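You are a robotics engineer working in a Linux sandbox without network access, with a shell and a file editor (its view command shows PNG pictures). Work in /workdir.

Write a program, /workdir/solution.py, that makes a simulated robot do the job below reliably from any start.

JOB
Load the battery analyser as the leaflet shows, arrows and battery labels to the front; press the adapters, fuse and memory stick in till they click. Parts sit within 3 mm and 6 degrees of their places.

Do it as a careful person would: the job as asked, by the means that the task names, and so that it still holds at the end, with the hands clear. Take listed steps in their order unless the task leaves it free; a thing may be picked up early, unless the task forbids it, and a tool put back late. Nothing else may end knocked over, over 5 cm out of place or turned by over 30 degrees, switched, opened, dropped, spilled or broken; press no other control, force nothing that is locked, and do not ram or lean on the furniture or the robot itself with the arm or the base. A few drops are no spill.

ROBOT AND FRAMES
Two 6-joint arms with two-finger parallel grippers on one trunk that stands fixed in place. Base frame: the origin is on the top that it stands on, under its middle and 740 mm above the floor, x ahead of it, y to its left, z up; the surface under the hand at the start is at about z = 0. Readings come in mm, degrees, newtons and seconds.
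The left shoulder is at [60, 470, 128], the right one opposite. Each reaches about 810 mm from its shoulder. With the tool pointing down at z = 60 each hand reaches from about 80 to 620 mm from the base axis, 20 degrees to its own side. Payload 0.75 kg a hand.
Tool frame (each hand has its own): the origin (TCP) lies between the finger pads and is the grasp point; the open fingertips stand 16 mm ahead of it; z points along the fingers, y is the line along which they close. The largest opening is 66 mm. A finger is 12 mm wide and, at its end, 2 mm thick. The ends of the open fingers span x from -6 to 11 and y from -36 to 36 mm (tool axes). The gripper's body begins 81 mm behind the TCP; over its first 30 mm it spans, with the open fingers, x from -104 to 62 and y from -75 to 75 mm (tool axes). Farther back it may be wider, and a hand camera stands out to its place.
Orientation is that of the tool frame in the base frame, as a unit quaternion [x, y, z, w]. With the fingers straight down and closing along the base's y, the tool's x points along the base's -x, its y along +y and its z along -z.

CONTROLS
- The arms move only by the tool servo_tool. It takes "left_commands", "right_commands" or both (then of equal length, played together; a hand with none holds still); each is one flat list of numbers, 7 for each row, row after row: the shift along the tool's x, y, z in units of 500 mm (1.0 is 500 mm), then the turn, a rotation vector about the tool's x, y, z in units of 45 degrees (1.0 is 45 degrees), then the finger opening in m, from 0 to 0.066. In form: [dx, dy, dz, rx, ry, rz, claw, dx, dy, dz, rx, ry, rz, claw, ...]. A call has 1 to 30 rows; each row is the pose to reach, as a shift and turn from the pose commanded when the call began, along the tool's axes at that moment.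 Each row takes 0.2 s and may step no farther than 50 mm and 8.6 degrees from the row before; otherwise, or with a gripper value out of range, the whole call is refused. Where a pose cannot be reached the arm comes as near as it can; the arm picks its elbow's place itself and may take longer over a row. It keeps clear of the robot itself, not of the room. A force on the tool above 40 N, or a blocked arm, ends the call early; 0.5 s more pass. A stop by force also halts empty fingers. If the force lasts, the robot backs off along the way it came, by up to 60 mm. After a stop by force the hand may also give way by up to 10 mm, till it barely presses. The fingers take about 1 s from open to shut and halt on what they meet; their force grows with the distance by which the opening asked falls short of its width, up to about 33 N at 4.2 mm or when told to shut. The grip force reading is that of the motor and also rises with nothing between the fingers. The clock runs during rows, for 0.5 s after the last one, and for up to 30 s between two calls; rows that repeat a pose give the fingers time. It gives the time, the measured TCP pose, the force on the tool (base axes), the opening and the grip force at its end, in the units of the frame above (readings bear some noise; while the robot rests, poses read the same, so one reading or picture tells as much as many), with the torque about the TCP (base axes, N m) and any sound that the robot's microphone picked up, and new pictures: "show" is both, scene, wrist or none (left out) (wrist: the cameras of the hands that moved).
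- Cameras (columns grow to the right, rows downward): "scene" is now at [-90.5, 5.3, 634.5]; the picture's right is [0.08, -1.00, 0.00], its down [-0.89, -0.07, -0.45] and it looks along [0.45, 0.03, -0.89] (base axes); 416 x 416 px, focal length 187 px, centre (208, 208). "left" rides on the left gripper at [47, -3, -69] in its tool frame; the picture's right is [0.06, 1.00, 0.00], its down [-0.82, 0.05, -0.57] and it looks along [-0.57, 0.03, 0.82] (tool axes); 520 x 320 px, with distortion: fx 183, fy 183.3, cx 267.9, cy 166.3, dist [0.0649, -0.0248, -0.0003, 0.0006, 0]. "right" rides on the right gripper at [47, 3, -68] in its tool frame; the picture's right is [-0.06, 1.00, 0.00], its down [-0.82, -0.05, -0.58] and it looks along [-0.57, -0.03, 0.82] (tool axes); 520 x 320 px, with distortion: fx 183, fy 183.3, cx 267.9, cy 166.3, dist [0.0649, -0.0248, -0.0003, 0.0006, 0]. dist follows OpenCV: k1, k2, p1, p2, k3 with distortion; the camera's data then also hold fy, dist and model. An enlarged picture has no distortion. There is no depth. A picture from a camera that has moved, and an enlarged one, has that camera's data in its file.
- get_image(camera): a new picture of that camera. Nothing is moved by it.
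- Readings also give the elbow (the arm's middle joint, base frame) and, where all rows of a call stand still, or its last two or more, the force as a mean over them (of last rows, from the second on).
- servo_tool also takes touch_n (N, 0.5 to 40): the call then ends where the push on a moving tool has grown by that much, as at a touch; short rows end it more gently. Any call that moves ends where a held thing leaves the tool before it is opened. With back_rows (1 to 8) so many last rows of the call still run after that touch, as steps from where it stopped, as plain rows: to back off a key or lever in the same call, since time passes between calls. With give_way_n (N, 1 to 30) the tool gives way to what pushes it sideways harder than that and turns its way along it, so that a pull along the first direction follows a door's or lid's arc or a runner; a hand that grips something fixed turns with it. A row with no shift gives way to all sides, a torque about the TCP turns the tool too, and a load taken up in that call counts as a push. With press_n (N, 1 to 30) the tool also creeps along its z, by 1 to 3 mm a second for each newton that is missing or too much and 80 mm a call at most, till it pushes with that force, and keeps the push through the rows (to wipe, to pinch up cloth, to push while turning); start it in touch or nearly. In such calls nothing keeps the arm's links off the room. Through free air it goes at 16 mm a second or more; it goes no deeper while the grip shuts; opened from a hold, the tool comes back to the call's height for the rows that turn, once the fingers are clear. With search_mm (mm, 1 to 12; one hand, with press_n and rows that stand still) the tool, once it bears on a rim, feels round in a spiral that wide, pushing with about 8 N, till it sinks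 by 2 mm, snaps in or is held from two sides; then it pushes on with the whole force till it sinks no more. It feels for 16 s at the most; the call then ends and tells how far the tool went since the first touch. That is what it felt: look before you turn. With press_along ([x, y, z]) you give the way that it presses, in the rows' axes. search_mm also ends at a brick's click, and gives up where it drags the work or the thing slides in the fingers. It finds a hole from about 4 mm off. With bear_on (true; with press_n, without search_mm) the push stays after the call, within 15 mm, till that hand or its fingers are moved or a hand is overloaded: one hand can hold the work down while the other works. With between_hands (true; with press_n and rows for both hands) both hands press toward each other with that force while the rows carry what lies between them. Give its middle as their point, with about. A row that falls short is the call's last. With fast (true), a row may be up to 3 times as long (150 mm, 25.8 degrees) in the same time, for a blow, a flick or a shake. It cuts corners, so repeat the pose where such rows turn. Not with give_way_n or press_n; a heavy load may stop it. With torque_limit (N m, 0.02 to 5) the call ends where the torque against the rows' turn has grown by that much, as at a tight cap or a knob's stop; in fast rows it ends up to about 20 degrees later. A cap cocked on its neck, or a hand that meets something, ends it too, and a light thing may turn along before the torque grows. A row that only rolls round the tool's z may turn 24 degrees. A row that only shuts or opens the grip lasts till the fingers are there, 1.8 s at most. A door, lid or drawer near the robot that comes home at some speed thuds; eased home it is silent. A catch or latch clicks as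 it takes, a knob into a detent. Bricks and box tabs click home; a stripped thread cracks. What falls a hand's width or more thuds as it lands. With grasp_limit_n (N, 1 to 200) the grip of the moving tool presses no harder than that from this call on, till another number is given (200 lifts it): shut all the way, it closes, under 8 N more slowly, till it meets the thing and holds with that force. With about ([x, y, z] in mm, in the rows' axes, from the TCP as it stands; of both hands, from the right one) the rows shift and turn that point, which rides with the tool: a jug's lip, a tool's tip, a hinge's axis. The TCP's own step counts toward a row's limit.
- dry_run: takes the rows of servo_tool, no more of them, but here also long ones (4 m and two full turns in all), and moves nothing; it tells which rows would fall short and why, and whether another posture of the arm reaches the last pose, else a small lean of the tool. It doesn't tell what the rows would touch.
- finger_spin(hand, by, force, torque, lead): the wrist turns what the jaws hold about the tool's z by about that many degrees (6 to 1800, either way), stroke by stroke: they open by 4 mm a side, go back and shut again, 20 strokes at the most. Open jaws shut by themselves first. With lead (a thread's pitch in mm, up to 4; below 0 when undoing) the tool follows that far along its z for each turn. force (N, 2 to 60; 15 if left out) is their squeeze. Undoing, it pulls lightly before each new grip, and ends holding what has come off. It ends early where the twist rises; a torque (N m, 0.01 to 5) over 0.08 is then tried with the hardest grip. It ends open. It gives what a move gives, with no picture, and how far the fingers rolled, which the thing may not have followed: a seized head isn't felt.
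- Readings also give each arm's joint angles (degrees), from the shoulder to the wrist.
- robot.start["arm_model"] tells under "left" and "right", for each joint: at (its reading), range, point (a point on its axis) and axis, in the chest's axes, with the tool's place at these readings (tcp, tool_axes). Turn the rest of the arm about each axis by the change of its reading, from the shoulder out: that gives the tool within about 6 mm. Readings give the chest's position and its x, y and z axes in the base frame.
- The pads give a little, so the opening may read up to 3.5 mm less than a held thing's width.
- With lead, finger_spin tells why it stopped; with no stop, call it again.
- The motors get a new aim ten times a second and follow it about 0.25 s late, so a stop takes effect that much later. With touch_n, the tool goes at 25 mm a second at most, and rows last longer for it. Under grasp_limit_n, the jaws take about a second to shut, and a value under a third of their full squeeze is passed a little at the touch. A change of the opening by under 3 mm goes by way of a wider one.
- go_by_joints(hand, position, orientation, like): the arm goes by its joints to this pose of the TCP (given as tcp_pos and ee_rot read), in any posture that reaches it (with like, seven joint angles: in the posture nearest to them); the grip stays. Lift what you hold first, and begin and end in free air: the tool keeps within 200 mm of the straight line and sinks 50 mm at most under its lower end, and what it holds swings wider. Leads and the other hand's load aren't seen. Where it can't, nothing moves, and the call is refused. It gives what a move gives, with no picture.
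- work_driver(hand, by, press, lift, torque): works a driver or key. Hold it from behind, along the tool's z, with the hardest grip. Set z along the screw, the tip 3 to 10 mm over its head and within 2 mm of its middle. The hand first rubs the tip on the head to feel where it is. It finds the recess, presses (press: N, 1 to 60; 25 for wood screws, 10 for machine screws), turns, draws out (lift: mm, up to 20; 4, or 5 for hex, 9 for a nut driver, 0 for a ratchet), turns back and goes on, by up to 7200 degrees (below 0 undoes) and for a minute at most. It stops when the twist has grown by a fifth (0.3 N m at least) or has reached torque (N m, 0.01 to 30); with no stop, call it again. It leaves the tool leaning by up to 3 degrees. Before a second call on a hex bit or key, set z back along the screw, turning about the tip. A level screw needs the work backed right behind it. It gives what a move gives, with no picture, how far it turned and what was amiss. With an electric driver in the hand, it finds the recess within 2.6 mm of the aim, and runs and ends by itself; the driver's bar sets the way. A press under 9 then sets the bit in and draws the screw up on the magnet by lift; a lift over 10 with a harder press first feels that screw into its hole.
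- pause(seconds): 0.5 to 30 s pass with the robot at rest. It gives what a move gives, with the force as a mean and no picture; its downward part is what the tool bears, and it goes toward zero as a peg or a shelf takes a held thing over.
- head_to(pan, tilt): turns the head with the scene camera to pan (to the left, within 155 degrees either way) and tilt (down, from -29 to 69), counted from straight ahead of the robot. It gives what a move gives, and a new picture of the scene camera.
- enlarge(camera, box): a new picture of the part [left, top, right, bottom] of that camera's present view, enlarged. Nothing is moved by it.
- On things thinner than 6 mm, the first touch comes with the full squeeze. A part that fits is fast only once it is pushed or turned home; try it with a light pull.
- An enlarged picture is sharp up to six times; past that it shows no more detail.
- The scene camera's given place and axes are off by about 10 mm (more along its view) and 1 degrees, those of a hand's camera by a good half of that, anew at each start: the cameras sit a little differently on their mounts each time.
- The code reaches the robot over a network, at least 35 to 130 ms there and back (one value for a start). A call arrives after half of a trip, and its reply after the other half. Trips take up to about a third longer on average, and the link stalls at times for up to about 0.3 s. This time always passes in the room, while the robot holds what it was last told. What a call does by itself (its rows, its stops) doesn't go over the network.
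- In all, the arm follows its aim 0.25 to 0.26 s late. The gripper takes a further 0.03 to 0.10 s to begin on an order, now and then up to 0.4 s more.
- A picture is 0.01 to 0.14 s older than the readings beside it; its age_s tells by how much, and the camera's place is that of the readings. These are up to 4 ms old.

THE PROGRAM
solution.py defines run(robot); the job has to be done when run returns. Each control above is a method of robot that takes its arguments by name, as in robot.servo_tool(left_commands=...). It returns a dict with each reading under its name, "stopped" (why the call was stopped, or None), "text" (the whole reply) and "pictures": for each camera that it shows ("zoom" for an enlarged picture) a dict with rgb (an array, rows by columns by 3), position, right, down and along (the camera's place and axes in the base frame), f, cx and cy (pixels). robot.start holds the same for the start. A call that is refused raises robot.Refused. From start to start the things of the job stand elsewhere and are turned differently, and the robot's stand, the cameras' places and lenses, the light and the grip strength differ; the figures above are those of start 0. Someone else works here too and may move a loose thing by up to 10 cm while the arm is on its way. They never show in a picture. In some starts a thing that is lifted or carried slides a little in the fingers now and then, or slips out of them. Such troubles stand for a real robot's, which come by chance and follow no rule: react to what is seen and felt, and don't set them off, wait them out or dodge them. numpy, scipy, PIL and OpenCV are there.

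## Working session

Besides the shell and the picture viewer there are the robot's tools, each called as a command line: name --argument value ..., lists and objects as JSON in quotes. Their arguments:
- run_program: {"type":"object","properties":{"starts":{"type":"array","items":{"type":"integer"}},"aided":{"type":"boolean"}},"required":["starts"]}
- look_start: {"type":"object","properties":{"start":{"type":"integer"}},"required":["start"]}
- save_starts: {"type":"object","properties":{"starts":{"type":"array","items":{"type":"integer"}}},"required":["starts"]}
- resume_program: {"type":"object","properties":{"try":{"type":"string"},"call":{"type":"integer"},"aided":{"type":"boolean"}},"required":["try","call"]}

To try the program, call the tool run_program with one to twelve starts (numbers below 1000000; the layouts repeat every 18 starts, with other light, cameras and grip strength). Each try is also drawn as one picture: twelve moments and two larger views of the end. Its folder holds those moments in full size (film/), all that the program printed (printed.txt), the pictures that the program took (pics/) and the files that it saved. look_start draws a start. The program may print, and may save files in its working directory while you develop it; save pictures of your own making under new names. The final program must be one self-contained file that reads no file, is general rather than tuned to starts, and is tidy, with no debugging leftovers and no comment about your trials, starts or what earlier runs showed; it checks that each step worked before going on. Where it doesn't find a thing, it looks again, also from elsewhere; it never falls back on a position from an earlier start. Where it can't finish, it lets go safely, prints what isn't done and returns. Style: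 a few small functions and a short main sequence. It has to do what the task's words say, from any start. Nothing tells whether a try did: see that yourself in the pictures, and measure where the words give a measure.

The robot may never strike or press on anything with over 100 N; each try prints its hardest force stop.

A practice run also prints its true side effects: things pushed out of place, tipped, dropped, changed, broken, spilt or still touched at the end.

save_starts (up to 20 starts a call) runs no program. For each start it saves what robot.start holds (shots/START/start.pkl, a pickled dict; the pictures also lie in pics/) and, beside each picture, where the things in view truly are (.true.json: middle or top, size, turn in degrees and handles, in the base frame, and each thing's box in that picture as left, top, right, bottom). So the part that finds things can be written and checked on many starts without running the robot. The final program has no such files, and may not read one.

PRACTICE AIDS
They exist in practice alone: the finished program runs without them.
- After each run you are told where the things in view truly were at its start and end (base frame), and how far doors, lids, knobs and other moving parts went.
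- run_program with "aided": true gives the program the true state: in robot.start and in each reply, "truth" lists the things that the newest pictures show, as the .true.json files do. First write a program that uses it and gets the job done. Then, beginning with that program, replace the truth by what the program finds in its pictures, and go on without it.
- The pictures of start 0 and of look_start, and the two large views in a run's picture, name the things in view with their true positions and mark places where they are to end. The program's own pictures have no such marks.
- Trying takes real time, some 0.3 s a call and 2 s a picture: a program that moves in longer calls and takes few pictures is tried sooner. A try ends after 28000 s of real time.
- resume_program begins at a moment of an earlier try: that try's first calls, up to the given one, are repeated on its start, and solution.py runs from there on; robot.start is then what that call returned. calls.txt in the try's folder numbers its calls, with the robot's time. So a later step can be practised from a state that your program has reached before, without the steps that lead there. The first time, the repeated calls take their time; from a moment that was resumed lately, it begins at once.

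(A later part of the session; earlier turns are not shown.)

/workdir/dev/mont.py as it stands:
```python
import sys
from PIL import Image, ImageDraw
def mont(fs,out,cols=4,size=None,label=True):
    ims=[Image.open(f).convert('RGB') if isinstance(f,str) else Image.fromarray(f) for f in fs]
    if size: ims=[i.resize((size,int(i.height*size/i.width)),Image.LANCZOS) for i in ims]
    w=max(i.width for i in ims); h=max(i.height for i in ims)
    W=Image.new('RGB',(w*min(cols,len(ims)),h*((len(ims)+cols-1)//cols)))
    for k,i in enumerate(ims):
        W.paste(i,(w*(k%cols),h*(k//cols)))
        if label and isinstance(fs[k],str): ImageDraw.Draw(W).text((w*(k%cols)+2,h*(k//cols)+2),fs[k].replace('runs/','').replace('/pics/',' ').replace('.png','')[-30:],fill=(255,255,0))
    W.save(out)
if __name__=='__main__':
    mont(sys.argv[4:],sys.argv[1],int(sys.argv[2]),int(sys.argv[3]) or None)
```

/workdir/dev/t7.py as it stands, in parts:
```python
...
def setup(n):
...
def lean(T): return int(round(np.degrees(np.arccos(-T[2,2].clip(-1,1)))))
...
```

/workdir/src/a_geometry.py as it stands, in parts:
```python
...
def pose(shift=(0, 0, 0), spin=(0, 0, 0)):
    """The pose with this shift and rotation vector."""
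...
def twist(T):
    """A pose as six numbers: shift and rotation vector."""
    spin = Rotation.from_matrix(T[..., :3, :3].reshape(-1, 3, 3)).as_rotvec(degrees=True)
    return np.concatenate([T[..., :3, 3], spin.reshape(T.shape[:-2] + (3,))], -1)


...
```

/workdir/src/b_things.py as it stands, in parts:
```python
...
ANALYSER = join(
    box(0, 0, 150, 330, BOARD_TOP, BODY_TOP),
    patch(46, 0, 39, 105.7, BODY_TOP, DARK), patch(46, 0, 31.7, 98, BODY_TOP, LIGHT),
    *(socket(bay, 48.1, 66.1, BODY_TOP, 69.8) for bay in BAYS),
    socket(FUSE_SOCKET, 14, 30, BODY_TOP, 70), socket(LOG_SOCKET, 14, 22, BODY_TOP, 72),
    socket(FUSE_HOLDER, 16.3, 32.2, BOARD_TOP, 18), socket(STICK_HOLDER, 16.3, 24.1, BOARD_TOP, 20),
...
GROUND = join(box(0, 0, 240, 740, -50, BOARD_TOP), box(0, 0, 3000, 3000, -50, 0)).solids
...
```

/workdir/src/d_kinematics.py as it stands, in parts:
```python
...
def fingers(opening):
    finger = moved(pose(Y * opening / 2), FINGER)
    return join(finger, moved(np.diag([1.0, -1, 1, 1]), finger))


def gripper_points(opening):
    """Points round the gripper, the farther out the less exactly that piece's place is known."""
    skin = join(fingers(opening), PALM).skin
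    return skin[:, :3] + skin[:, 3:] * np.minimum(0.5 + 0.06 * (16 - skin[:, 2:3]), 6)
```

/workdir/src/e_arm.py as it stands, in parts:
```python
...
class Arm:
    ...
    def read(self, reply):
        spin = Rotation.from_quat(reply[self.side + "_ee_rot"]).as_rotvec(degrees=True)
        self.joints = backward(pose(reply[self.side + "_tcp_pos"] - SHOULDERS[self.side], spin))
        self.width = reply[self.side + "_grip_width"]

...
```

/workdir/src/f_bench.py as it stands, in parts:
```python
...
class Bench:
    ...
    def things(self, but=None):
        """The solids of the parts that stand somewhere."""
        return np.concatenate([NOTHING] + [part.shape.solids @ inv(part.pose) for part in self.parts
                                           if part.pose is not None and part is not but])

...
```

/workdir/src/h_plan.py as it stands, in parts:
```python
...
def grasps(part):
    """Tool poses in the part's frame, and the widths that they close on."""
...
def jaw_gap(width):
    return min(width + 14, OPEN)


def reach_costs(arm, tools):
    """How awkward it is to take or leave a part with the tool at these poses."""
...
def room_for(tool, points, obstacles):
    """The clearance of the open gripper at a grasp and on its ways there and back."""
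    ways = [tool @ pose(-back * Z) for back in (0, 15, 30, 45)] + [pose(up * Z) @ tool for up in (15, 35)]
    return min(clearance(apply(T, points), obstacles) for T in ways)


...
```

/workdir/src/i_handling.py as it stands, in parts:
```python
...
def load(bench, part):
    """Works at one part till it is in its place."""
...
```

```bash
cd /workdir && cat src/e_arm.py src/f_bench.py
```

```text
# ---------------------------------------------------------------- moving an arm

class Arm:
    """One arm, with a model of how its true pose differs from its readings."""

    def __init__(self, robot, side):
        self.robot, self.side = robot, side
        self.guess = np.r_[SHOULDERS[side], np.zeros(6)]
        self.model = self.guess       # the shoulder's place and the joints' offsets
        self.trim = np.zeros(6)       # what the last picture added to these offsets
        self.fixes = []
        self.sense = np.zeros(6)      # the way that each joint last turned
        self.opening = OPEN
        self.grey = GREY
        self.held, self.grip = None, None     # the part in the fingers and its pose in the tool frame
        self.read(robot.start)
        self.mount = inv(pose(SHOULDERS[side]) @ forward(self.joints)) @ read_camera(robot.start["pictures"][side])

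    def read(self, reply):
        spin = Rotation.from_quat(reply[self.side + "_ee_rot"]).as_rotvec(degrees=True)
        self.joints = backward(pose(reply[self.side + "_tcp_pos"] - SHOULDERS[self.side], spin))
        self.width = reply[self.side + "_grip_width"]

    def tool_at(self, joints):
        return pose(self.model[:3]) @ forward(joints + self.model[3:] + self.trim)

    @property
    def tool(self):
        return self.tool_at(self.joints)

    def solve(self, tool):
        return backward(pose(-self.model[:3]) @ tool) - self.model[3:] - self.trim

    def learn(self, tool, info):
        """Takes in a measured pose of the tool."""
        doubt = inv(info + 1e-4 * np.eye(6)) + np.diag([1, 1, 1, 0.2, 0.2, 0.2])
        self.fixes.append((self.joints, tool, np.linalg.cholesky(inv(doubt)).T))
        joints, tools, weights = map(np.array, zip(*self.fixes))

        def misfit(model):
            errors = twist(inv(pose(model[:3]) @ forward(joints + model[3:])) @ tools)
            return np.r_[(weights @ errors[..., None]).ravel(), (model - self.guess) / [12, 12, 2, 1, 1, 1, 4, 4, 4]]

        self.model = least_squares(misfit, self.model, loss="soft_l1").x
        self.trim = self.trim + self.solve(tool) - self.joints

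    def picture(self):
        return View(self.robot.get_image(camera=self.side)["pictures"][self.side], self.tool @ self.mount, self.grey)

    def play(self, path, **options):
        """Sends joint angles as one call's rows, each aimed ahead by what the joints will lag."""
        begun, senses = aim_for(self.joints, self.sense), []
        for step in np.diff([self.joints, *path], axis=0):
            self.sense = np.where(np.abs(step) > 0.015, np.sign(step), self.sense)
            senses.append(self.sense)
        rows = twist(inv(begun) @ aim_for(np.array(path), np.array(senses))) / [500, 500, 500, 45, 45, 45]
        rows = np.c_[rows, np.full(len(rows), self.opening / 1000)]
        reply = self.robot.servo_tool(**{self.side + "_commands": rows.ravel().tolist()}, **options)
        self.read(reply)
        return reply

    def follow(self, path):
        """Goes along joint angles through free air."""
        for first in range(0, len(path), 24):
            piece = list(path[first:first + 24])
            reply = self.play(piece + piece[-1:])
            if reply["stopped"]:
                raise Setback(f"the {self.side} arm was stopped: {reply['stopped']}")

    def line(self, target, step):
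        """The joint angles along a straight way to a tool pose."""
        start = self.tool
        way = twist(inv(start) @ target)
        count = int(max(norm(way[:3]) / step, norm(way[3:]) / 5)) + 1
        shares = np.arange(1, count + 1)[:, None] / count
        path = self.solve(start @ pose(shares * way[:3], shares * way[3:]))
        if joint_room(path).min() < -8:
            raise Setback(f"the {self.side} arm cannot reach")
        return path

    def go(self, target, step=12.0):
        self.follow(self.line(target, step))

    def settle(self, target, onward):
        """Goes to a tool pose close by, each joint from the side that the onward shift will need."""
        goal = self.solve(target)
        run_up = np.where(self.solve(pose(onward) @ target) < goal, RUN_UP, -RUN_UP)
        self.follow([goal + share * run_up for share in (1, 1, 0.5, 0)])

    def press(self, force, seconds, **options):
        """Pushes straight down with so many newtons; says whether something clicked."""
        rows = [self.joints] * int(5 * seconds)
        reply = self.play(rows, press_n=force, press_along=(-self.tool[2, :3]).tolist(), **options)
        return any(sound in str(reply.get("heard")) for sound in ("snap", "click"))

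    def set_fingers(self, opening):
        self.opening = opening
        self.play([self.joints] * 3)

    def grips(self):
        """Whether the fingers are still shut on the part."""
        width = np.abs(self.grip[1, :3]).round() @ self.held.size
        return self.opening == 0 and max(width - 5, 1.5) < self.width < width + 2.5


def distance(a, b, lever=30.0):
    """How far two poses are apart, with their angle counted at a lever."""
    error = twist(inv(a) @ b)
    return np.hypot(norm(error[..., :3], axis=-1), lever * np.radians(norm(error[..., 3:], axis=-1)))


# ---------------------------------------------------------------- the bench and its cameras

class Bench:
    """The robot's arms and head, and where everything is believed to be."""

    def __init__(self, robot):
        self.robot = robot
        self.parts = leaflet_steps()
        self.arms = [Arm(robot, side) for side in SHOULDERS]
        self.furniture = box(300, 0, 600, 800, 0, 150).solids     # a bound on all, till the analyser is found
        self.scene = None         # the pose of the scene camera
        self.first_view = None    # the table as it was before anything was moved
        self.dice = np.random.default_rng(0)

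    def holder_of(self, part):
        return next((arm for arm in self.arms if arm.held is part), None)

    def things(self, but=None):
        """The solids of the parts that stand somewhere."""
        return np.concatenate([NOTHING] + [part.shape.solids @ inv(part.pose) for part in self.parts
                                           if part.pose is not None and part is not but])

    def obstacles(self, but=None):
        return np.concatenate([ANALYSER.solids, GROUND, self.furniture, self.things(but)])

    def screens(self, but=None):
        """All that may hide something from a camera, save the analyser."""
        solids = [self.things(but)]
        for arm in self.arms:
            solids.append(np.concatenate([fingers(arm.width).solids, PALM.solids[:3]]) @ inv(arm.tool))
            if arm.held not in (None, but):
                solids.append(arm.held.shape.solids @ inv(arm.tool @ arm.grip))
        return np.concatenate(solids)

    def zoom(self, view, camera, points, tile):
        """A view's part that shows the points, pieced together from enlarged tiles of that size."""
        pixels, tile = np.clip(view.project(np.reshape(points, (-1, 3))), 0, view.size - 1), np.array(tile)
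        size = np.minimum(np.ptp(pixels, axis=0) // tile + 1, view.size // tile).astype(int) * tile
        corner = np.clip((pixels.min(0) + pixels.max(0) - size) / 2, 0, view.size - size).astype(int)
        lefts, tops = (range(corner[i], corner[i] + size[i], tile[i]) for i in (0, 1))
        rows = [[self.enlarged(view, camera, u, v, *tile.tolist()) for u in lefts] for v in tops]
        whole = np.vstack([np.hstack([picture["rgb"] for picture in row]) for row in rows])
        return View({**rows[0][0], "rgb": whole}, view.camera, view.grey)

    def enlarged(self, view, camera, u, v, width, height):
        """An enlarged picture, brought to the brightness of the view."""
        picture = self.robot.enlarge(camera=camera, box=[u, v, u + width, v + height])["pictures"]["zoom"]
        gain = view.image[v:v + height, u:u + width].mean() / max(picture["rgb"].mean(), 1)
        return {**picture, "rgb": picture["rgb"] * gain}

    def look_down(self, points, tile):
        """The scene camera's enlarged view of the points."""
        view = View(self.robot.get_image(camera="scene")["pictures"]["scene"], self.scene)
        view.balance(np.concatenate([ANALYSER.solids, self.screens()]))
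        return self.zoom(view, "scene", points, (tile, tile))

    def look(self, arm):
        """A picture of a hand's camera; where it shows the analyser, the arm's model is set right by it."""
        view, tool, screens = arm.picture(), arm.tool, self.screens()
        known = len(arm.fixes) >= 3
        sigma = np.array([4, 4, 4, 1.5, 1.5, 1.5] if known else [25, 25, 25, 6, 6, 6])
        swings = np.pad(grid(*[span(3 if known else 12, 0.75)] * 2), ((0, 0), (3, 1)))
        found = search([view], ANALYSER, pose(), view.camera, sigma, screens, swings, 2.0)
        if found.quality > 0.5:
            found = fit([view], ANALYSER, found.pose, tool, sigma, screens, reaches=(2,))
            view.camera = inv(found.pose) @ view.camera
            arm.learn(inv(found.pose) @ tool, found.info - np.diag(1 / sigma ** 2))
        view.balance(np.concatenate([ANALYSER.solids, self.screens()]))
        arm.grey = view.grey
        return view


def find_analyser(bench, pan):
    """Places the scene camera, and roughly the arms, in the world frame; says whether that worked."""
    picture = bench.robot.head_to(pan=pan, tilt=55)["pictures"]["scene"]
    view, middle = View(picture, read_camera(picture)), pose((300, 0, 0))
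    sigma = np.array([150, 150, 15, 1.5, 1.5, 4])
    shifts = np.pad(grid(span(170, 5), span(150, 5)), ((0, 0), (0, 4)))
    wide = bench.zoom(view, "scene", middle[:3, 3], (200, 200))
    found = search([wide], ANALYSER, middle, middle, sigma, NOTHING, shifts, 2.0)
    views = [bench.zoom(view, "scene", apply(found.pose, (0, y, 40)), (100, 100)) for y in (40, -220)]
    found = fit(views, ANALYSER, found.pose, found.pose, sigma, NOTHING)
    if found.quality < 0.5:
        return False
    base = -found.pose[:3, 3] * [1, 1, 0]
    bench.scene = view.camera = inv(found.pose) @ view.camera
    for arm in bench.arms:
        arm.model = arm.guess = arm.guess + np.r_[base, np.zeros(6)]
    stand = pose((160, 0, 0))
    shifts = np.pad(grid(span(60, 4), span(80, 4)), ((0, 0), (0, 4)))
    leaflet = search([view], LEAFLET, stand, stand, [40, 50, 0.1, 0.1, 0.1, 5], ANALYSER.solids, shifts, 1.2)
    bench.furniture = join(moved(leaflet.pose, LEAFLET), moved(pose(base), STAND), WALLS).solids
    return True


def find_camera_mount(bench, arm):
    """Measures where a hand's camera sits, from the fingers in its picture; says whether that worked."""
    view = arm.picture()
    view.camera = arm.mount
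    views = [view, bench.zoom(view, arm.side, -12 * Z, (247, 152))]
    shape, sigma = fingers(arm.width), np.array([8, 8, 8, 0.6, 0.6, 0.6])
    shifts = np.pad(grid(span(15, 1.5), span(15, 1.5), span(12, 3)), ((0, 0), (0, 3)))
    found = search([view], shape, pose(), PINCH, sigma, NOTHING, shifts, 2.0)
    found = fit(views, shape, pose(), PINCH, sigma, NOTHING, twist(inv(PINCH) @ found.pose @ PINCH))
    if found.quality > 0.4:
        arm.mount = inv(found.pose) @ arm.mount
    return found.quality > 0.4


def calibrate(bench, arm):
    """Looks at the analyser from a few poses, to learn how the arm is off."""
    side = np.sign(SHOULDERS[arm.side][1])
    for y, z, lean, roll in ((170, 210, 0, 0), (110, 180, 15, 70), (170, 180, 10, -70), (100, 200, 30, -90)):
        tool = pose((-40, side * y, z)) @ turn(X, -side * lean) @ turn(Z, side * roll) @ DOWN
        if joint_room(arm.solve(tool)) > 0:
            travel(bench, arm, tool)
            bench.look(arm)
    if len(arm.fixes) < 2:
        raise Setback(f"the {arm.side} camera does not make out the analyser")
    park(bench, arm)


def get_ready(bench):
    """Clears the view, finds the analyser and measures the arms against it."""
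    for arm in bench.arms:
        park(bench, arm)
        if not any(find_camera_mount(bench, arm) for _ in range(3)):
            raise Setback(f"the {arm.side} fingers are not made out")
    if not any(find_analyser(bench, pan) for pan in (0, 10, -10)):
        raise Setback("the analyser is not found")
    for arm in bench.arms:
        calibrate(bench, arm)
```

```bash
cd /workdir && cat src/g_locate.py src/h_plan.py
```

```text
# ---------------------------------------------------------------- finding the parts

FACES = [pose(), turn(X, 180), turn(X, 90), turn(X, -90), turn(Y, 90), turn(Y, -90)]
SHIFTS = np.pad(grid(span(0.5, 0.1), span(0.5, 0.1)), ((0, 0), (0, 4)))      # in parts of a part's size
TILTS = grid(span(3, 3), span(3, 3), [0], span(12, 6), span(12, 6), [0])
LOOSE = np.array([20, 20, 3, 6, 6, 10])      # the doubt in the rough pose of a loose part
STANDING = np.array([3, 3, 1.5, 3, 3, 4])  # the doubt in the pose of a part that was seen before
SEEN, SURE = 0.42, 0.65                    # the qualities from which a part counts as made out, and beyond doubt


def resting_poses(part, view, spot, solids):
    """The poses in which the part would rest on a level surface with its middle in line with this spot."""
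    ray, levels, poses = spot - view.eye, np.arange(ADAPTER_TOP, -1, -2), []
    for face in FACES:
        height = np.abs(face[2, :3]) @ part.size / 2
        middles = view.eye + np.outer((levels + height - view.eye[2]) / ray[2], ray)
        under, over = (clearance(middles[:, None] + (gap - height) * Z, solids) for gap in (-0.7, 1.3))
        for middle in middles[(under < 0) & (over > 0)]:
            poses += list(pose(middle) @ turn(Z, np.arange(0, 360, 15)) @ face @ inv(part.middle))
    return poses


def striking_spots(view, part, before, screens):
    """Where on the table the part's colour stands out most, from a view taken before or from its surroundings."""
    now, coarse = view.colours(TABLE), TABLE[1::3, 1::3]
    shown = np.float32(view.shows(coarse.reshape(-1, 3), screens)).reshape(coarse.shape[:2])
    shown = cv2.resize(cv2.erode(shown, np.ones((2, 2))), now.shape[1::-1])
    if before:
        change = np.abs(now - before.colours(TABLE)).max(-1)
    else:
        change = np.abs(now - np.median(now[shown >= shown.max()], axis=0)).max(-1)
        on_board = (np.abs(TABLE[..., :2]) < [128, 378]).all(-1)
        change = np.where(on_board, np.minimum(change, np.abs(now - 1).max(-1)), change)
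    cues = np.clip(change / 0.2 - 0.5, 0, 1), likeness(now, part.colour, 0.7, 0.45) ** 2
    scores = np.prod([cv2.GaussianBlur(cue * shown, (0, 0), np.median(part.size) / 9) for cue in cues], 0)
    peaks = (scores == cv2.dilate(scores, np.ones((11, 11)))) & (scores > 0.015)
    return TABLE[peaks][np.argsort(-scores[peaks])][:6]


def sighting_of(bench, part, views):
    return Sighting(part, views, np.concatenate([ANALYSER.solids, bench.furniture[:1], bench.screens(but=part)]))


def identify(bench, sighting, spot):
    """The best fit of a part near a spot, whichever way it lies."""
    part = sighting.part
    poses = resting_poses(part, sighting.views[0], spot, bench.obstacles(but=part))
    found = sighting.best(poses, LOOSE, SHIFTS * np.median(part.size))
    return max(found, sighting.best([found.pose], LOOSE, TILTS), key=evidence)


def recognise(bench, part, view, before=None):
    """Looks for a part anywhere in a view, and sets its pose if it is there."""
    screens = np.concatenate([bench.furniture, bench.screens(but=part), NOTHING if before else ANALYSER.solids])
    sighting, fits = sighting_of(bench, part, [view]), []
    for spot in striking_spots(view, part, before, screens):
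        fits.append(identify(bench, sighting, spot))
        if fits[-1].quality > SURE:
            break
    fits = [found for found in fits if found.quality > SEEN]
    if fits:
        part.pose = max(fits, key=evidence).pose


def survey(bench):
    """Takes the arms out of the way, checks each part where it should be, and looks for those that are not."""
    for arm in bench.arms:
        park(bench, arm)
    view = bench.look_down(TABLE[::20, ::20], 104)
    for part in bench.parts:
        expected = part.pose if part.pose is not None else part.holder and part.holder.pose
        if expected is not None:
            found = sighting_of(bench, part, [view]).best([expected], STANDING, np.zeros((1, 6)))
            there = found.quality > SEEN and distance(found.pose, expected) < 5
            part.pose, part.done = (expected, part.done) if there else (None, False)
    for part in bench.parts:
        if part.pose is None:
            recognise(bench, part, view, bench.first_view)
    bench.first_view = bench.first_view or view


def sweep(bench, part):
    """Looks for a part with the hands' cameras, where the scene camera cannot see."""
    for arm in bench.arms:
        side = np.sign(SHOULDERS[arm.side][1])
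        for x, y in ((40, 110), (90, 330), (-150, 130), (-90, 480), (-330, 200)):
            tool = pose((x, side * y, 170)) @ turn(X, -side * 25 * (y < 120)) @ turn(Z, -side * 90) @ DOWN
            if part.pose is None and joint_room(arm.solve(tool)) > 0:
                travel(bench, arm, tool)
                recognise(bench, part, bench.look(arm))
        park(bench, arm)


def locate(bench, part):
    survey(bench)
    if part.pose is None:
        sweep(bench, part)
    if part.pose is None:
        raise Setback("it is not found")


# ---------------------------------------------------------------- planning

BACK_OFF = pose(-45 * Z)      # from a grasp to where the hand waits, in the tool frame
LIFT = pose(35 * Z)
Move = namedtuple("Move", "arm grasp width seat")


def travel(bench, arm, tool):
    """Goes to a tool pose by the joints, in the lowest arc that keeps well clear of everything."""
    start, joints, obstacles = arm.joints, arm.solve(tool), bench.obstacles()
    points = np.vstack([gripper_points(opening)[::3] for opening in (arm.width, max(arm.width, arm.opening))])
    if arm.held:
        points = np.vstack([points, apply(arm.grip, arm.held.shape.skin[::7, :3])])
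    shares, best = np.linspace(0, 1, 61)[:, None], None
    for arc in (0, 3, 6, 10, 15, 22, 30):
        dense = start + (joints - start) * (3 - 2 * shares) * shares ** 2
        dense[:, 1] -= arc * np.sin(np.pi * shares[:, 0]) ** 0.8
        tools = arm.tool_at(dense)
        way = np.r_[0, np.cumsum(distance(tools[:-1], tools[1:], 240))]
        marks = np.linspace(0, way[-1], int(way[-1] / 24) + 2)
        path = np.stack([np.interp(marks, way, angles) for angles in dense.T], 1)
        gaps = np.array([clearance(apply(T, points), obstacles) for T in arm.tool_at(path)])
        wanted = np.minimum(30, np.minimum(gaps[0] + 0.2 * marks, gaps[-1] + 0.2 * (way[-1] - marks)))
        lack = (wanted - gaps).max()
        if best is None or lack < best[0]:
            best = lack, gaps[1:].min() - min(gaps[0], 0), path
        if lack < 3:
            break
    if best[1] < 0:
        raise Setback(f"the {arm.side} arm finds no free way")
    arm.follow(best[2][1:])
    if way[-1] > 100:
        arm.trim = np.zeros(6)


def park(bench, arm):
    tool = pose(arm.guess[:3] + [270, -np.sign(SHOULDERS[arm.side][1]) * 50, 150]) @ DOWN
    if distance(arm.tool, tool) > 25:
        travel(bench, arm, tool)


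def grasps(part):
    """Tool poses in the part's frame, and the widths that they close on."""
    wide, lean, flip = grid((0, 1), span(180, 5)[1:], (0, 180)).T
    height = np.where(np.abs(lean) <= 135, part.size[2] - min(10, 0.29 * part.size[2] + 1.5), part.size[2] / 2 + 4)
    off_table = wide * max(0, 7.5 - part.size[0] / 2) * np.clip(2 * np.sin(np.radians(lean)), -1, 1)
    leaning = pose(np.outer(height, Z) + np.outer(off_table, X), np.where(wide[:, None], Y, X) * lean[:, None])
    return leaning @ turn(Z, flip + 90 * (1 - wide)) @ DOWN @ inv(PINCH), part.size[wide.astype(int)]


def jaw_gap(width):
    return min(width + 14, OPEN)


def reach_costs(arm, tools):
    """How awkward it is to take or leave a part with the tool at these poses."""
    costs = np.full(len(tools), np.inf)
    lean = np.degrees(np.arccos(np.clip(-tools[:, 2, 2], -1, 1)))
    fair = lean < 62
    if fair.any():
        room = joint_room(arm.solve(np.stack([tools[fair], tools[fair] @ BACK_OFF, LIFT @ tools[fair]]))).min(0)
        costs[fair] = np.where(room > 0, (lean[fair] / 30) ** 2 + 3 * np.exp(-np.abs(room) / 8), np.inf)
    return costs


def room_for(tool, points, obstacles):
    """The clearance of the open gripper at a grasp and on its ways there and back."""
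    ways = [tool @ pose(-back * Z) for back in (0, 15, 30, 45)] + [pose(up * Z) @ tool for up in (15, 35)]
    return min(clearance(apply(T, points), obstacles) for T in ways)


def spare_seats(bench, part):
    """Where a part may be set down to be taken anew: in its holder, or on free and level spots."""
    spots = TABLE[5::10, 5:155:10].reshape(-1, 3).copy()
    outside = (np.abs(spots[:, :2]) - [120, 370]).max(1)
    spots[outside > 0, 2] = 0
    room = clearance(spots[:, None] + 20 * Z, np.concatenate([ANALYSER.solids, bench.furniture, bench.things(part)]))
    scores = np.where((room > 55) & (np.abs(outside) > 42), np.minimum(room, 100) - 0.2 * norm(spots, axis=1), -np.inf)
    seats = [part.holder._replace(pose=part.holder.pose @ turn(Z, yaw)) for yaw in (0, 180) if part.holder]
    for spot, face in itertools.product(spots[best_apart(scores, spots, 150, 6)], FACES):
        height = np.abs(face[2, :3]) @ part.size
        if height < 4 * part.size.min():
            poses = pose(spot + Z * height / 2) @ turn(Z, np.arange(0, 360, 30)) @ face @ inv(part.middle)
            seats += [Seat(T, 0, False) for T in poses]
    return seats


def first_move(bench, part, seats, tolls):
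    """The cost and the first move of the cheapest way from where the part is, by the seats, to one without toll."""
    (tools, widths), carrier = grasps(part), bench.holder_of(part)
    if carrier:
        tools, widths = np.concatenate([inv(carrier.grip)[None], tools]), np.r_[carrier.width + 1, widths]
    flaws = 0.5 * (widths > part.size[0] + 5) + 0.3 * part.setbacks * bench.dice.random(len(tools))
    points = {width: gripper_points(jaw_gap(width)) for width in set(widths)}
    obstacles = bench.obstacles(but=part)
    places = [pose() if carrier else part.pose] + [each.pose for each in seats]
    costs = np.array([np.concatenate([reach_costs(arm, T @ tools) + flaws for arm in bench.arms]) for T in places])
    tolls, checked = np.r_[np.inf, tolls], set()
    if carrier:
        in_hand = bench.arms.index(carrier) * len(tools)
        costs[0], costs[0, in_hand], checked = np.inf, 0, {(0, in_hand)}
    while True:
        rest = [np.where(tolls == 0, 0, np.inf)]
        for _ in range(3):
            onward = (costs + rest[-1][:, None]).min(0)
            rest.append(np.minimum(rest[-1], (costs + onward).min(1) + tolls))
        total, here, steps = (costs[0] + costs + rest[-1][:, None]).min(), 0, []
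        if np.isinf(total):
            return total, None
        while not steps or tolls[here] > 0:
            there, choice = np.unravel_index((costs[here] + costs + rest.pop()[:, None]).argmin(), costs.shape)
            steps += [(here, choice), (there, choice)]
            here = there
        if checked.issuperset(steps):
            there, (side, g) = steps[1][0], divmod(steps[1][1], len(tools))
            return total, Move(bench.arms[side], tools[g], widths[g], seats[there - 1])
        for place, choice in set(steps) - checked:
            g = choice % len(tools)
            gap = room_for(places[place] @ tools[g], points[widths[g]], obstacles) + 2 * (bool(carrier) and g == 0)
            for same in (g, g + len(tools)):
                costs[place, same] += np.inf if gap < 0 else 0.5 * np.exp(-gap / 2)
                checked.add((place, same))


def goals_of(part):
    return [part.goal._replace(pose=part.goal.pose @ turn(Z, yaw)) for yaw in (0, 180)[:1 + part.reversible]]


def plan(bench, part):
    """The next move: straight to the part's place if that is easy, else perhaps by way of a spare seat."""
    goals = goals_of(part)
    cost, move = first_move(bench, part, goals, [0] * len(goals))
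    if cost > 7:
        spare = spare_seats(bench, part)
        tolls = [0] * len(goals) + [2.5 if each.depth else 3.5 for each in spare]
        cost, move = first_move(bench, part, goals + spare, tolls)
    if move is None:
        raise Setback("no grasp leads to its place")
    return move
```

```bash
cd /workdir && cat src/i_handling.py dev/dbg.py dev/lib.py dev/t7.py
```

```text
# ---------------------------------------------------------------- picking and placing

NUDGES = np.insert(grid(span(10, 2), span(10, 2), span(6, 6), span(6, 6)), [3, 3], 0, axis=1)
SLIDES = np.insert(grid(span(9, 1.5), span(12, 1.5), span(20, 4)), [1, 2, 3], 0, axis=1)
IN_HAND = np.array([4, 0.7, 4, 2.5, 8, 1.5])      # the doubt in how a part sits in the fingers, in the tool's axes
STILL = np.zeros((1, 6))


def close_look(bench, arm, point):
    """The view of a hand's camera, enlarged round a point."""
    return bench.zoom(bench.look(arm), arm.side, point, (260, 160))


def look_at(bench, arm, part, first):
    """Refines a standing part's pose with the hand's camera; at first sight it may prove to lie another way."""
    middle = (part.pose @ part.middle)[:3, 3]
    sighting = sighting_of(bench, part, [close_look(bench, arm, middle)])
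    found = sighting.best([part.pose], STANDING * (2 if first else 1), NUDGES if first else NUDGES / 4)
    if first and found.quality < SURE:
        other = identify(bench, sighting, middle)
        found = other if evidence(other) > max(1.3 * evidence(found), 0) else found
    if found.quality < SEEN:
        raise Setback("it is not where it was seen")
    part.pose = found.pose


def pick(bench, part, move):
    """Takes the part and lifts it, unless it proves to lie so differently that it needs a new plan."""
    arm, planned = move.arm, part.pose
    arm.opening = jaw_gap(move.width)
    travel(bench, arm, planned @ move.grasp @ BACK_OFF)
    look_at(bench, arm, part, first=True)
    if distance(planned, part.pose) > 5:
        return
    arm.go(part.pose @ move.grasp @ pose(-22 * Z))
    arm.settle(part.pose @ move.grasp @ pose(-22 * Z), 10 * arm.tool[:3, 2])
    look_at(bench, arm, part, first=False)
    arm.settle(part.pose @ move.grasp @ pose(-16 * Z), 10 * arm.tool[:3, 2])
    arm.go(part.pose @ move.grasp, step=4.0)
    arm.set_fingers(0.0)
    arm.held, arm.grip, part.pose = part, inv(move.grasp), None
    if not arm.grips():
        raise Setback("the fingers did not close on it")
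    arm.go(LIFT @ arm.tool, step=6.0)


def look_in_hand(bench, arm, first):
    """Measures how the part sits in the fingers; at first sight it may prove to be turned over."""
    part = arm.held
    middle = (arm.tool @ arm.grip @ part.middle)[:3, 3]
    sighting = sighting_of(bench, part, [close_look(bench, arm, middle), bench.look_down(middle, 70)])
    held, pivot = arm.tool @ arm.grip, arm.tool @ PINCH
    found = sighting.best([held], IN_HAND, SLIDES if first else SLIDES / 3, pivot)
    if first or found.quality < SURE:
        turned = held @ part.middle @ turn(np.eye(3), 180) @ inv(part.middle)
        other = sighting.best([held, *turned], IN_HAND * 2, SLIDES * 2, pivot)
        found = other if evidence(other) > max(1.2 * evidence(found), 0) else found
    if found.quality < SEEN or not arm.grips():
        raise Setback("it is not made out in the fingers")
    arm.grip = inv(arm.tool) @ found.pose


def line_up(bench, arm, seat):
    """Brings the part just over its seat; says whether it still sits in the fingers as planned."""
    planned, over = arm.grip, pose(Z * (seat.depth + 4)) @ seat.pose
    travel(bench, arm, pose(18 * Z) @ over @ inv(arm.grip))
    look_in_hand(bench, arm, first=True)
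    for _ in range(6):
        if distance(planned, arm.grip) > 5:
            return False
        if distance(arm.tool @ arm.grip, over) > 6:
            arm.go(over @ inv(arm.grip), step=6.0)
        arm.settle(over @ inv(arm.grip), -10 * Z)
        look_in_hand(bench, arm, first=False)
        error = twist(inv(over) @ arm.tool @ arm.grip)
        if not seat.depth or norm(error[:2]) < 0.8 and norm(error[3:]) < 2:
            break
    return True


def sink(arm, seat):
    """Lowers the part into its seat and, if it latches, presses it home."""
    def short():
        return (arm.tool @ arm.grip)[2, 3] - seat.pose[2, 3]

    if not seat.depth:
        return arm.go(seat.pose @ inv(arm.grip), step=1.5)
    clicked = arm.press(5, 2.4)
    if short() > seat.depth - 3:
        clicked |= arm.press(9, 2, search_mm=3)
    if short() > seat.depth - 3:
        raise Setback("it does not go in")
    for force in (20, 30) if seat.clicks else (9,):
        if not clicked and (seat.clicks or short() > 2):
            clicked = arm.press(force, 2)
    if not (clicked if seat.clicks else short() < 4):
        raise Setback("it does not go home")
    arm.press(1, 1)


def place(bench, part, move):
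    """Puts the part in its seat, lets go and sees whether it stands there."""
    arm, seat = move.arm, move.seat
    if not line_up(bench, arm, seat):
        return
    sink(arm, seat)
    arm.set_fingers(jaw_gap(move.width))
    part.pose, arm.held = seat.pose, None
    arm.go(arm.tool @ BACK_OFF, step=8.0)
    look_at(bench, arm, part, first=not seat.depth)
    part.done = any(distance(part.pose, goal.pose, 20) < 3.5 for goal in goals_of(part))
    if part.done:
        part.pose = seat.pose


def recover(bench, part):
    """After a setback: draws the hands back from whatever they are near, and gives the part up as lost if it is."""
    for arm in bench.arms:
        if arm.held and not arm.grips():
            arm.held = None
            arm.set_fingers(min(arm.width + 12, OPEN))
        if clearance(apply(arm.tool, gripper_points(arm.width)), bench.obstacles()) < 70:
            arm.play(arm.line(LIFT @ arm.tool, 5.0))
    part.pose = None


# ---------------------------------------------------------------- the job

def load(bench, part):
    """Works at one part till it is in its place."""
    for _ in range(40):
        try:
            carrier = bench.holder_of(part)
            if not carrier and part.pose is None:
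                locate(bench, part)
            move = plan(bench, part)
            for arm in bench.arms:
                if arm is not move.arm:
                    park(bench, arm)
            (place if carrier else pick)(bench, part, move)
        except Setback as setback:
            print(f"{part.name}: {setback}")
            part.setbacks += 1
            recover(bench, part)
        if part.done:
            return
        if part.setbacks > 10:
            break
    raise Setback(f"the {part.name} is given up")


def let_go(bench):
    """Sets down whatever is still held."""
    for arm in bench.arms:
        if arm.held:
            spare = spare_seats(bench, arm.held)
            move = first_move(bench, arm.held, spare, np.zeros(len(spare)))[1]
            if move:
                place(bench, arm.held, move)
        park(bench, arm)


def run(robot):
    bench = Bench(robot)
    try:
        get_ready(bench)
        survey(bench)
        while not all(part.done for part in bench.parts):
            for part in bench.parts:
                if not part.done:
                    load(bench, part)
            survey(bench)
    except Setback as setback:
        print(setback)
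        let_go(bench)
    undone = [part.name for part in bench.parts if not part.done]
    print("not done: " + ", ".join(undone) if undone else "the analyser is loaded")


# ================= debugging wrappers (never part of the final program)
import pickle, time, traceback
np.set_printoptions(precision=2, suppress=True, linewidth=200)
LOG = []
class Spy:
    def __init__(s, robot): s.r = robot; s.start = robot.start; s.Refused = robot.Refused; s.n = 0; s.truth = {}; s.last = None; s.note(robot.start)
    def note(s, reply):
        s.fresh = {t['name']: t for t in reply.get('truth') or []}; s.truth.update(s.fresh)
    def __getattr__(s, name):
        def call(**kw):
            s.n += 1
            try: reply = getattr(s.r, name)(**kw)
            except s.r.Refused as e:
                print('REFUSED', s.n, name, e); raise
            s.note(reply); s.last = reply
            LOG.append((name, kw, reply))
            if name == 'servo_tool':
                side = 'left' if 'left_commands' in kw else 'right'
                extra = [l for l in reply['text'].split('\n') if not l.startswith(('time_s', 'left', 'right', 'chest', 'head', 'truth'))]
                opts = {k: v for k, v in kw.items() if 'commands' not in k and k != 'press_along'}
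                if opts or extra or reply['stopped']:
                    print(f'   #{s.n}', side, opts, 'F', reply[side + '_force'], 'w', reply[side + '_grip_width'], reply['stopped'], extra)
            return reply
        return call
def true_pose(spy, name):
    t = spy.truth[name]; a = spy.truth['battery analyser']['centre']
    return pose(np.array(t['centre']) - [a[0], a[1], 0], Z * (t['yaw'] + 90))
def tell(spy, part, T):
    s = f'{twist(T @ part.middle)}'
    if part.name in spy.fresh: s += f" true {twist(true_pose(spy, part.name))[[0, 1, 2, 5]]} tilt {spy.truth[part.name]['tilt']}"
    return s
QUAL = []
_search = search
def search(views, shape, T, pivot, sigma, others, twists, blur):
    f = _search(views, shape, T, pivot, sigma, others, twists, blur); QUAL.append(round(f.quality, 2))
    FITS.append((SPY.n, [(v.n, v.camera.copy()) for v in views], shape, T, f.pose, f.quality, others, pivot, sigma))
    return f
FITS = []
_vinit = View.__init__
def _vi(self, picture, camera): _vinit(self, picture, camera); self.n = SPY.n
View.__init__ = _vi
def wrap(name, after, before=None):
    inner = globals()[name]
    def outer(*a, **k):
        if before: before(*a)
        QUAL.clear(); out = inner(*a, **k); after(out, *a); return out
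    globals()[name] = outer
wrap('look_at', lambda o, b, arm, part, *r: print(f' #{SPY.n} look_at', QUAL, tell(SPY, part, part.pose)))
wrap('look_in_hand', lambda o, b, arm, *r: print(f' #{SPY.n} in_hand', QUAL, tell(SPY, arm.held, arm.tool @ arm.grip)))
wrap('plan', lambda m, b, part: print(f'#{SPY.n} PLAN', part.name, m.arm.side, 'w', m.width, 'tool z', (part.pose @ m.grasp)[:3, 2], 'x', (part.pose @ m.grasp)[:3, 0], '->', twist(m.seat.pose), 'z', (m.seat.pose @ m.grasp)[:3, 2], 'q', m.arm.solve(m.seat.pose @ m.grasp).round()))
wrap('calibrate', lambda o, b, arm: print(f'#{SPY.n} calibrate', arm.side, QUAL, arm.model, twist(arm.mount)))
wrap('find_camera_mount', lambda o, arm: print(f'#{SPY.n} mount', QUAL))
wrap('find_analyser', lambda o, b: print(f'#{SPY.n} analyser', QUAL, b.arms[0].guess[:3] - SHOULDERS['left']))
_play = Arm.play
PLAYS = []
def _p(self, path, **o):
    a = (self.side, self.joints.copy(), self.sense.copy(), np.array(path), o); r = _play(self, path, **o); PLAYS.append((SPY.n, *a, self.joints.copy(), r['stopped']))
    if o and self.held: print('      part at', twist(self.tool @ self.grip))
    return r
Arm.play = _p
def dump():
    pickle.dump(dict(log=LOG, fits=[(n, v, tuple(s), *r) for n, v, s, *r in FITS], plays=PLAYS), open('data.pkl', 'wb'))
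import glob,sys,pickle,time,json,os
sys.path.insert(0,'/workdir/dev')
from mont import mont
for _f in sorted(glob.glob('/workdir/src/[a-y]_*.py')): exec(compile(open(_f).read(),_f,'exec'))
np.set_printoptions(precision=2,suppress=True,linewidth=200)
def draw(view,shape,others=NOTHING,scale=2,img=None,col=(0,255,0),gamma=.7):
    if img is None: img=cv2.resize((255*(view.image/255.)**gamma).astype('uint8'),None,fx=scale,fy=scale,interpolation=cv2.INTER_CUBIC)
    line=outline(view,shape,others)
    if len(line.points)>0:
        off,tr,_,_=match(view,line,pose(),3)
        for p,o,w in zip(view.project(line.points),off,tr/line.weight):
            cv2.circle(img,tuple(np.round(((p+.5)*scale-.5)*16).astype(int)),14,col if abs(o)<1 and w>.3 else (255,0,255),-1,cv2.LINE_AA,4)
    return img
def crop(img,view,P,half,scale):
    u,v=(view.project(np.array(P,float))*scale).astype(int); h=int(half*view.pixels_per_mm(np.array(P,float))*scale)
    pad=np.pad(img,((h+2000,h+2000),(h+2000,h+2000),(0,0))) if not(h<u<img.shape[1]-h and h<v<img.shape[0]-h) else None
    if pad is None: return img[v-h:v+h,u-h:u+h]
    u=int(np.clip(u,-2000,img.shape[1]+1999)); v=int(np.clip(v,-2000,img.shape[0]+1999))
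    return pad[v+2000:v+2000+2*h,u+2000:u+2000+2*h].copy()
exec(open('/workdir/dev/lib.py').read())
# planner on the true layouts
class R:
    def __init__(s,n): s.start=pickle.load(open(f'shots/{n}/start.pkl','rb'))
def setup(n):
    b=Bench(R(n)); tr={}
    for f in glob.glob(f'shots/{n}/pics/*.true.json'): tr.update({t['name']:t for t in json.load(open(f))['things']})
    a=np.array(tr['battery analyser']['centre'])*[1,1,0]; L=tr['analyser leaflet']
    for arm in b.arms: arm.model=arm.guess=arm.guess+np.r_[-a,np.zeros(6)]
    b.furniture=join(moved(pose(np.array(L['centre'])*[1,1,0]-a,Z*(L['yaw']+90))@pose((-96.5,0,0)),LEAFLET),moved(pose(-a),STAND),WALLS).solids
    for p in b.parts:
        t=tr[p.name]; face=pose()
        if t['tilt']>80: face=turn(Y,90) if t['foot_top_z'][1]-t['foot_top_z'][0]<12 else turn(X,90)
        p.pose=pose(np.array(t['centre'])-a,Z*(t['yaw']+90))@face@inv(p.middle)
    return b
_fm=first_move
def first_move(*a):
    global COST; COST,m=_fm(*a); return COST,m
def lean(T): return int(round(np.degrees(np.arccos(-T[2,2].clip(-1,1)))))
def solve_part(b,p):
    s=''
    for k in range(4):
        t=time.time()
        try: m=plan(b,p)
        except Setback as e: s+=' FAIL'; break
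        goal=any(np.allclose(m.seat.pose,g.pose) for g in goals_of(p))
        s+=f" {m.arm.side[0]}{m.width:.0f}:{lean(p.pose@m.grasp)}>{lean(m.seat.pose@m.grasp)}c{COST:.1f}"+('' if goal else f"[{'holder' if m.seat.depth else (m.seat.pose@p.middle)[:3,3].round()} {time.time()-t:.0f}s]"); p.pose=m.seat.pose
        if goal: break
    p.pose=p.goal.pose; return s
if __name__=='__main__':
  for n in map(int,sys.argv[1:]):
    b=setup(n); print(n,' |'.join(solve_part(b,p) for p in b.parts),flush=True)
```

```bash
cd /workdir && cat > dev/t8.py <<'EOF'
exec(open('/workdir/dev/t7.py').read().split("if __name__")[0])
b=setup(13)
for p in b.parts[:8]: p.pose=p.goal.pose
p=b.parts[8]
print(twist(p.pose@p.middle), p.pose[:3,:3].round(2))
print('stick',twist(b.parts[9].pose))
tools,widths=grasps(p)
groups={'analyser':ANALYSER.solids,'ground':GROUND,'leaflet':b.furniture[:1],'things':b.things(p)}
for arm in b.arms:
    c=reach_costs(arm,p.pose@tools)
    for g in np.flatnonzero(np.isfinite(c)):
        T=p.pose@tools[g]; op=jaw_gap(widths[g])
        pts=gripper_points(op); nf=len(fingers(op).skin)
        print(arm.side,widths[g],lean(T),T[:3,2].round(2),T[:3,0].round(2),f'{c[g]:.1f}',{k:(round(room_for(T,pts[:nf],s),1),round(room_for(T,pts[nf:],s),1)) for k,s in groups.items()})
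EOF
python3 dev/t8.py; ls shots/13/pics; cat shots/13/pics/*scene.true.json | python3 -c "
import json,sys
for t in json.load(sys.stdin)['things']: print(t['name'],t['centre'],t['size'],t['yaw'],t.get('tilt'))"
```

```text
[117. -67.  22.   0.   0.  36.] [[ 0.81 -0.59  0.  ]
 [ 0.59  0.81  0.  ]
 [ 0.    0.    1.  ]]
stick [  75. -235.    8.    0.    0.    0.]
left 9.0 40 [ 0.38 -0.52 -0.77] [ 0.45 -0.62  0.64] 3.9 {'analyser': (np.float64(-17.5), np.float64(-24.3)), 'ground': (np.float64(12.0), np.float64(23.6)), 'leaflet': (np.float64(23.9), np.float64(26.2)), 'things': (np.float64(20.8), np.float64(-8.0))}
left 9.0 40 [ 0.38 -0.52 -0.77] [-0.45  0.62 -0.64] 3.3 {'analyser': (np.float64(-12.1), np.float64(-14.2)), 'ground': (np.float64(11.4), np.float64(37.8)), 'leaflet': (np.float64(24.2), np.float64(23.8)), 'things': (np.float64(27.4), np.float64(7.0))}
left 9.0 35 [ 0.34 -0.46 -0.82] [-0.48  0.66 -0.57] 1.9 {'analyser': (np.float64(-10.4), np.float64(-6.2)), 'ground': (np.float64(11.5), np.float64(45.8)), 'leaflet': (np.float64(24.0), np.float64(20.5)), 'things': (np.float64(32.5), np.float64(11.9))}
left 9.0 30 [ 0.29 -0.4  -0.87] [-0.51  0.7  -0.5 ] 1.2 {'analyser': (np.float64(-6.9), np.float64(1.6)), 'ground': (np.float64(11.7), np.float64(53.6)), 'leaflet': (np.float64(23.9), np.float64(16.9)), 'things': (np.float64(37.3), np.float64(16.6))}
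left 9.0 25 [ 0.25 -0.34 -0.91] [-0.53  0.73 -0.42] 1.0 {'analyser': (np.float64(-3.8), np.float64(9.1)), 'ground': (np.float64(12.0), np.float64(61.1)), 'leaflet': (np.float64(23.3), np.float64(12.9)), 'things': (np.float64(42.5), np.float64(20.6))}
left 9.0 20 [ 0.2  -0.28 -0.94] [-0.55  0.76 -0.34] 1.3 {'analyser': (np.float64(-2.4), np.float64(16.3)), 'ground': (np.float64(12.3), np.float64(68.3)), 'leaflet': (np.float64(20.0), np.float64(8.7)), 'things': (np.float64(48.0), np.float64(24.9))}
right 28.6 40 [ 0.52  0.38 -0.77] [-0.62 -0.45 -0.64] 3.7 {'analyser': (np.float64(-15.7), np.float64(-14.2)), 'ground': (np.float64(11.4), np.float64(37.8)), 'leaflet': (np.float64(22.2), np.float64(46.3)), 'things': (np.float64(12.4), np.float64(1.9))}
right 28.6 40 [ 0.52  0.38 -0.77] [0.62 0.45 0.64] 4.0 {'analyser': (np.float64(-19.6), np.float64(-24.0)), 'ground': (np.float64(12.0), np.float64(23.6)), 'leaflet': (np.float64(21.9), np.float64(50.2)), 'things': (np.float64(5.3), np.float64(-14.0))}
right 28.6 35 [ 0.46  0.34 -0.82] [-0.66 -0.48 -0.57] 2.1 {'analyser': (np.float64(-14.1), np.float64(-6.2)), 'ground': (np.float64(11.5), np.float64(45.8)), 'leaflet': (np.float64(22.1), np.float64(41.8)), 'things': (np.float64(19.7), np.float64(8.8))}
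right 28.6 35 [ 0.46  0.34 -0.82] [0.66 0.48 0.57] 2.2 {'analyser': (np.float64(-18.1), np.float64(-15.2)), 'ground': (np.float64(12.1), np.float64(36.8)), 'leaflet': (np.float64(21.7), np.float64(46.5)), 'things': (np.float64(12.4), np.float64(-12.6))}
right 28.6 30 [ 0.4   0.29 -0.87] [-0.7  -0.51 -0.5 ] 1.2 {'analyser': (np.float64(-11.0), np.float64(-5.2)), 'ground': (np.float64(11.7), np.float64(53.6)), 'leaflet': (np.float64(22.0), np.float64(37.0)), 'things': (np.float64(25.3), np.float64(15.9))}
right 28.6 30 [ 0.4   0.29 -0.87] [0.7  0.51 0.5 ] 2.0 {'analyser': (np.float64(-14.6), np.float64(-4.8)), 'ground': (np.float64(12.2), np.float64(50.0)), 'leaflet': (np.float64(21.5), np.float64(42.3)), 'things': (np.float64(17.6), np.float64(-12.1))}
right 28.6 25 [ 0.34  0.25 -0.91] [-0.73 -0.53 -0.42] 0.9 {'analyser': (np.float64(-8.1), np.float64(-1.4)), 'ground': (np.float64(12.0), np.float64(61.1)), 'leaflet': (np.float64(21.6), np.float64(28.2)), 'things': (np.float64(31.7), np.float64(22.2))}
right 28.6 25 [ 0.34  0.25 -0.91] [0.73 0.53 0.42] 2.1 {'analyser': (np.float64(-11.2), np.float64(1.1)), 'ground': (np.float64(12.4), np.float64(62.9)), 'leaflet': (np.float64(21.0), np.float64(37.5)), 'things': (np.float64(23.6), np.float64(-10.2))}
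right 28.6 20 [ 0.28  0.2  -0.94] [-0.76 -0.55 -0.34] 0.7 {'analyser': (np.float64(-5.3), np.float64(4.3)), 'ground': (np.float64(12.3), np.float64(68.3)), 'leaflet': (np.float64(21.2), np.float64(16.7)), 'things': (np.float64(38.6), np.float64(27.7))}
right 28.6 20 [ 0.28  0.2  -0.94] [0.76 0.55 0.34] 2.2 {'analyser': (np.float64(-8.0), np.float64(13.6)), 'ground': (np.float64(12.6), np.float64(75.4)), 'leaflet': (np.float64(20.6), np.float64(32.3)), 'things': (np.float64(30.2), np.float64(-4.6))}
right 28.6 15 [ 0.21  0.15 -0.97] [-0.78 -0.57 -0.26] 0.7 {'analyser': (np.float64(-2.8), np.float64(11.2)), 'ground': (np.float64(12.6), np.float64(75.2)), 'leaflet': (np.float64(16.4), np.float64(4.8)), 'things': (np.float64(45.2), np.float64(34.5))}
right 28.6 15 [ 0.21  0.15 -0.97] [0.78 0.57 0.26] 2.4 {'analyser': (np.float64(-5.1), np.float64(20.1)), 'ground': (np.float64(12.9), np.float64(84.1)), 'leaflet': (np.float64(20.2), np.float64(26.2)), 'things': (np.float64(37.2), np.float64(-0.5))}
right 28.6 10 [ 0.14  0.1  -0.98] [0.8  0.58 0.17] 2.5 {'analyser': (np.float64(-3.0), np.float64(25.1)), 'ground': (np.float64(13.2), np.float64(89.1)), 'leaflet': (np.float64(18.8), np.float64(20.0)), 'things': (np.float64(44.7), np.float64(6.8))}
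000_left.json
000_left.png
000_left.true.json
000_right.json
000_right.png
000_right.true.json
000_scene.json
000_scene.png
000_scene.true.json
white battery [367.0, -184.0, 36.0] [39.0, 6.0, 56.0] -90.0 0
black battery [292.0, -269.0, 41.0] [50.0, 6.0, 66.0] -90.0 0
green battery [367.0, -269.0, 35.0] [34.0, 6.0, 53.0] -90.0 0
orange battery [292.0, -184.0, 39.0] [44.0, 6.0, 61.0] -90.0 0
blue adapter [239.0, 210.0, 20.0] [58.0, 40.0, 28.0] 2.0 14
red adapter [228.0, 359.0, 19.0] [58.0, 40.0, 28.0] -64.0 10
yellow adapter [362.0, 276.0, 22.0] [58.0, 40.0, 28.0] -66.0 0
grey adapter [454.0, 313.0, 22.0] [58.0, 40.0, 28.0] -152.0 0
memory stick [442.0, -184.0, 34.0] [18.0, 9.0, 52.0] -90.0 0
blade fuse [484.0, -16.0, 22.0] [29.0, 9.0, 28.0] -54.0 0
battery analyser [367.0, 51.0, 40.0] [330.0, 150.0, 63.0] -90.0 0
analyser board [367.0, 51.0, 12.0] [740.0, 240.0, 24.0] -90.0 0
analyser leaflet [613.0, 76.0, 133.0] [420.0, 193.0, 265.0] -91.0 0
```

look_start --start 13

```text
time_s: 0.0
left_tcp_pos: [335.8, 106.5, 262.3]
left_ee_rot: [0.003, 1.0, 0.005, -0.006]
left_force: [0.5, -0.3, 0.2]
left_moment: [0.02, 0.01, 0.01]
left_grip_width: 66.0
left_finger_force: 0.1
left_joint angles: [52.8, 22.6, 0.0, 52.0, 0.2, 106.4, 52.5]
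left_elbow: [163.8, 335.6, 381.9]
right_tcp_pos: [304.5, -178.9, 282.7]
right_ee_rot: [-0.002, 1.0, -0.005, -0.004]
right_force: [-0.1, -0.8, -0.3]
right_moment: [0.02, 0.0, 0.01]
right_grip_width: 66.1
right_finger_force: 0.2
right_joint angles: [50.0, 5.9, 0.0, 72.2, 0.0, 102.8, 49.7]
right_elbow: [117.9, -403.3, 420.8]
chest position: [-0.1, 0.1, 128.0]
chest axes: [[1.0, -0.0002, 0.0], [0.0002, 1.0, 0.0], [0.0, 0.0, 1.0]]
head pan, tilt: [3.8, 59.3]
pictures: runs/012_start13/pics/000_scene.png, runs/012_start13/pics/000_right.png, runs/012_start13/pics/000_left.png
```

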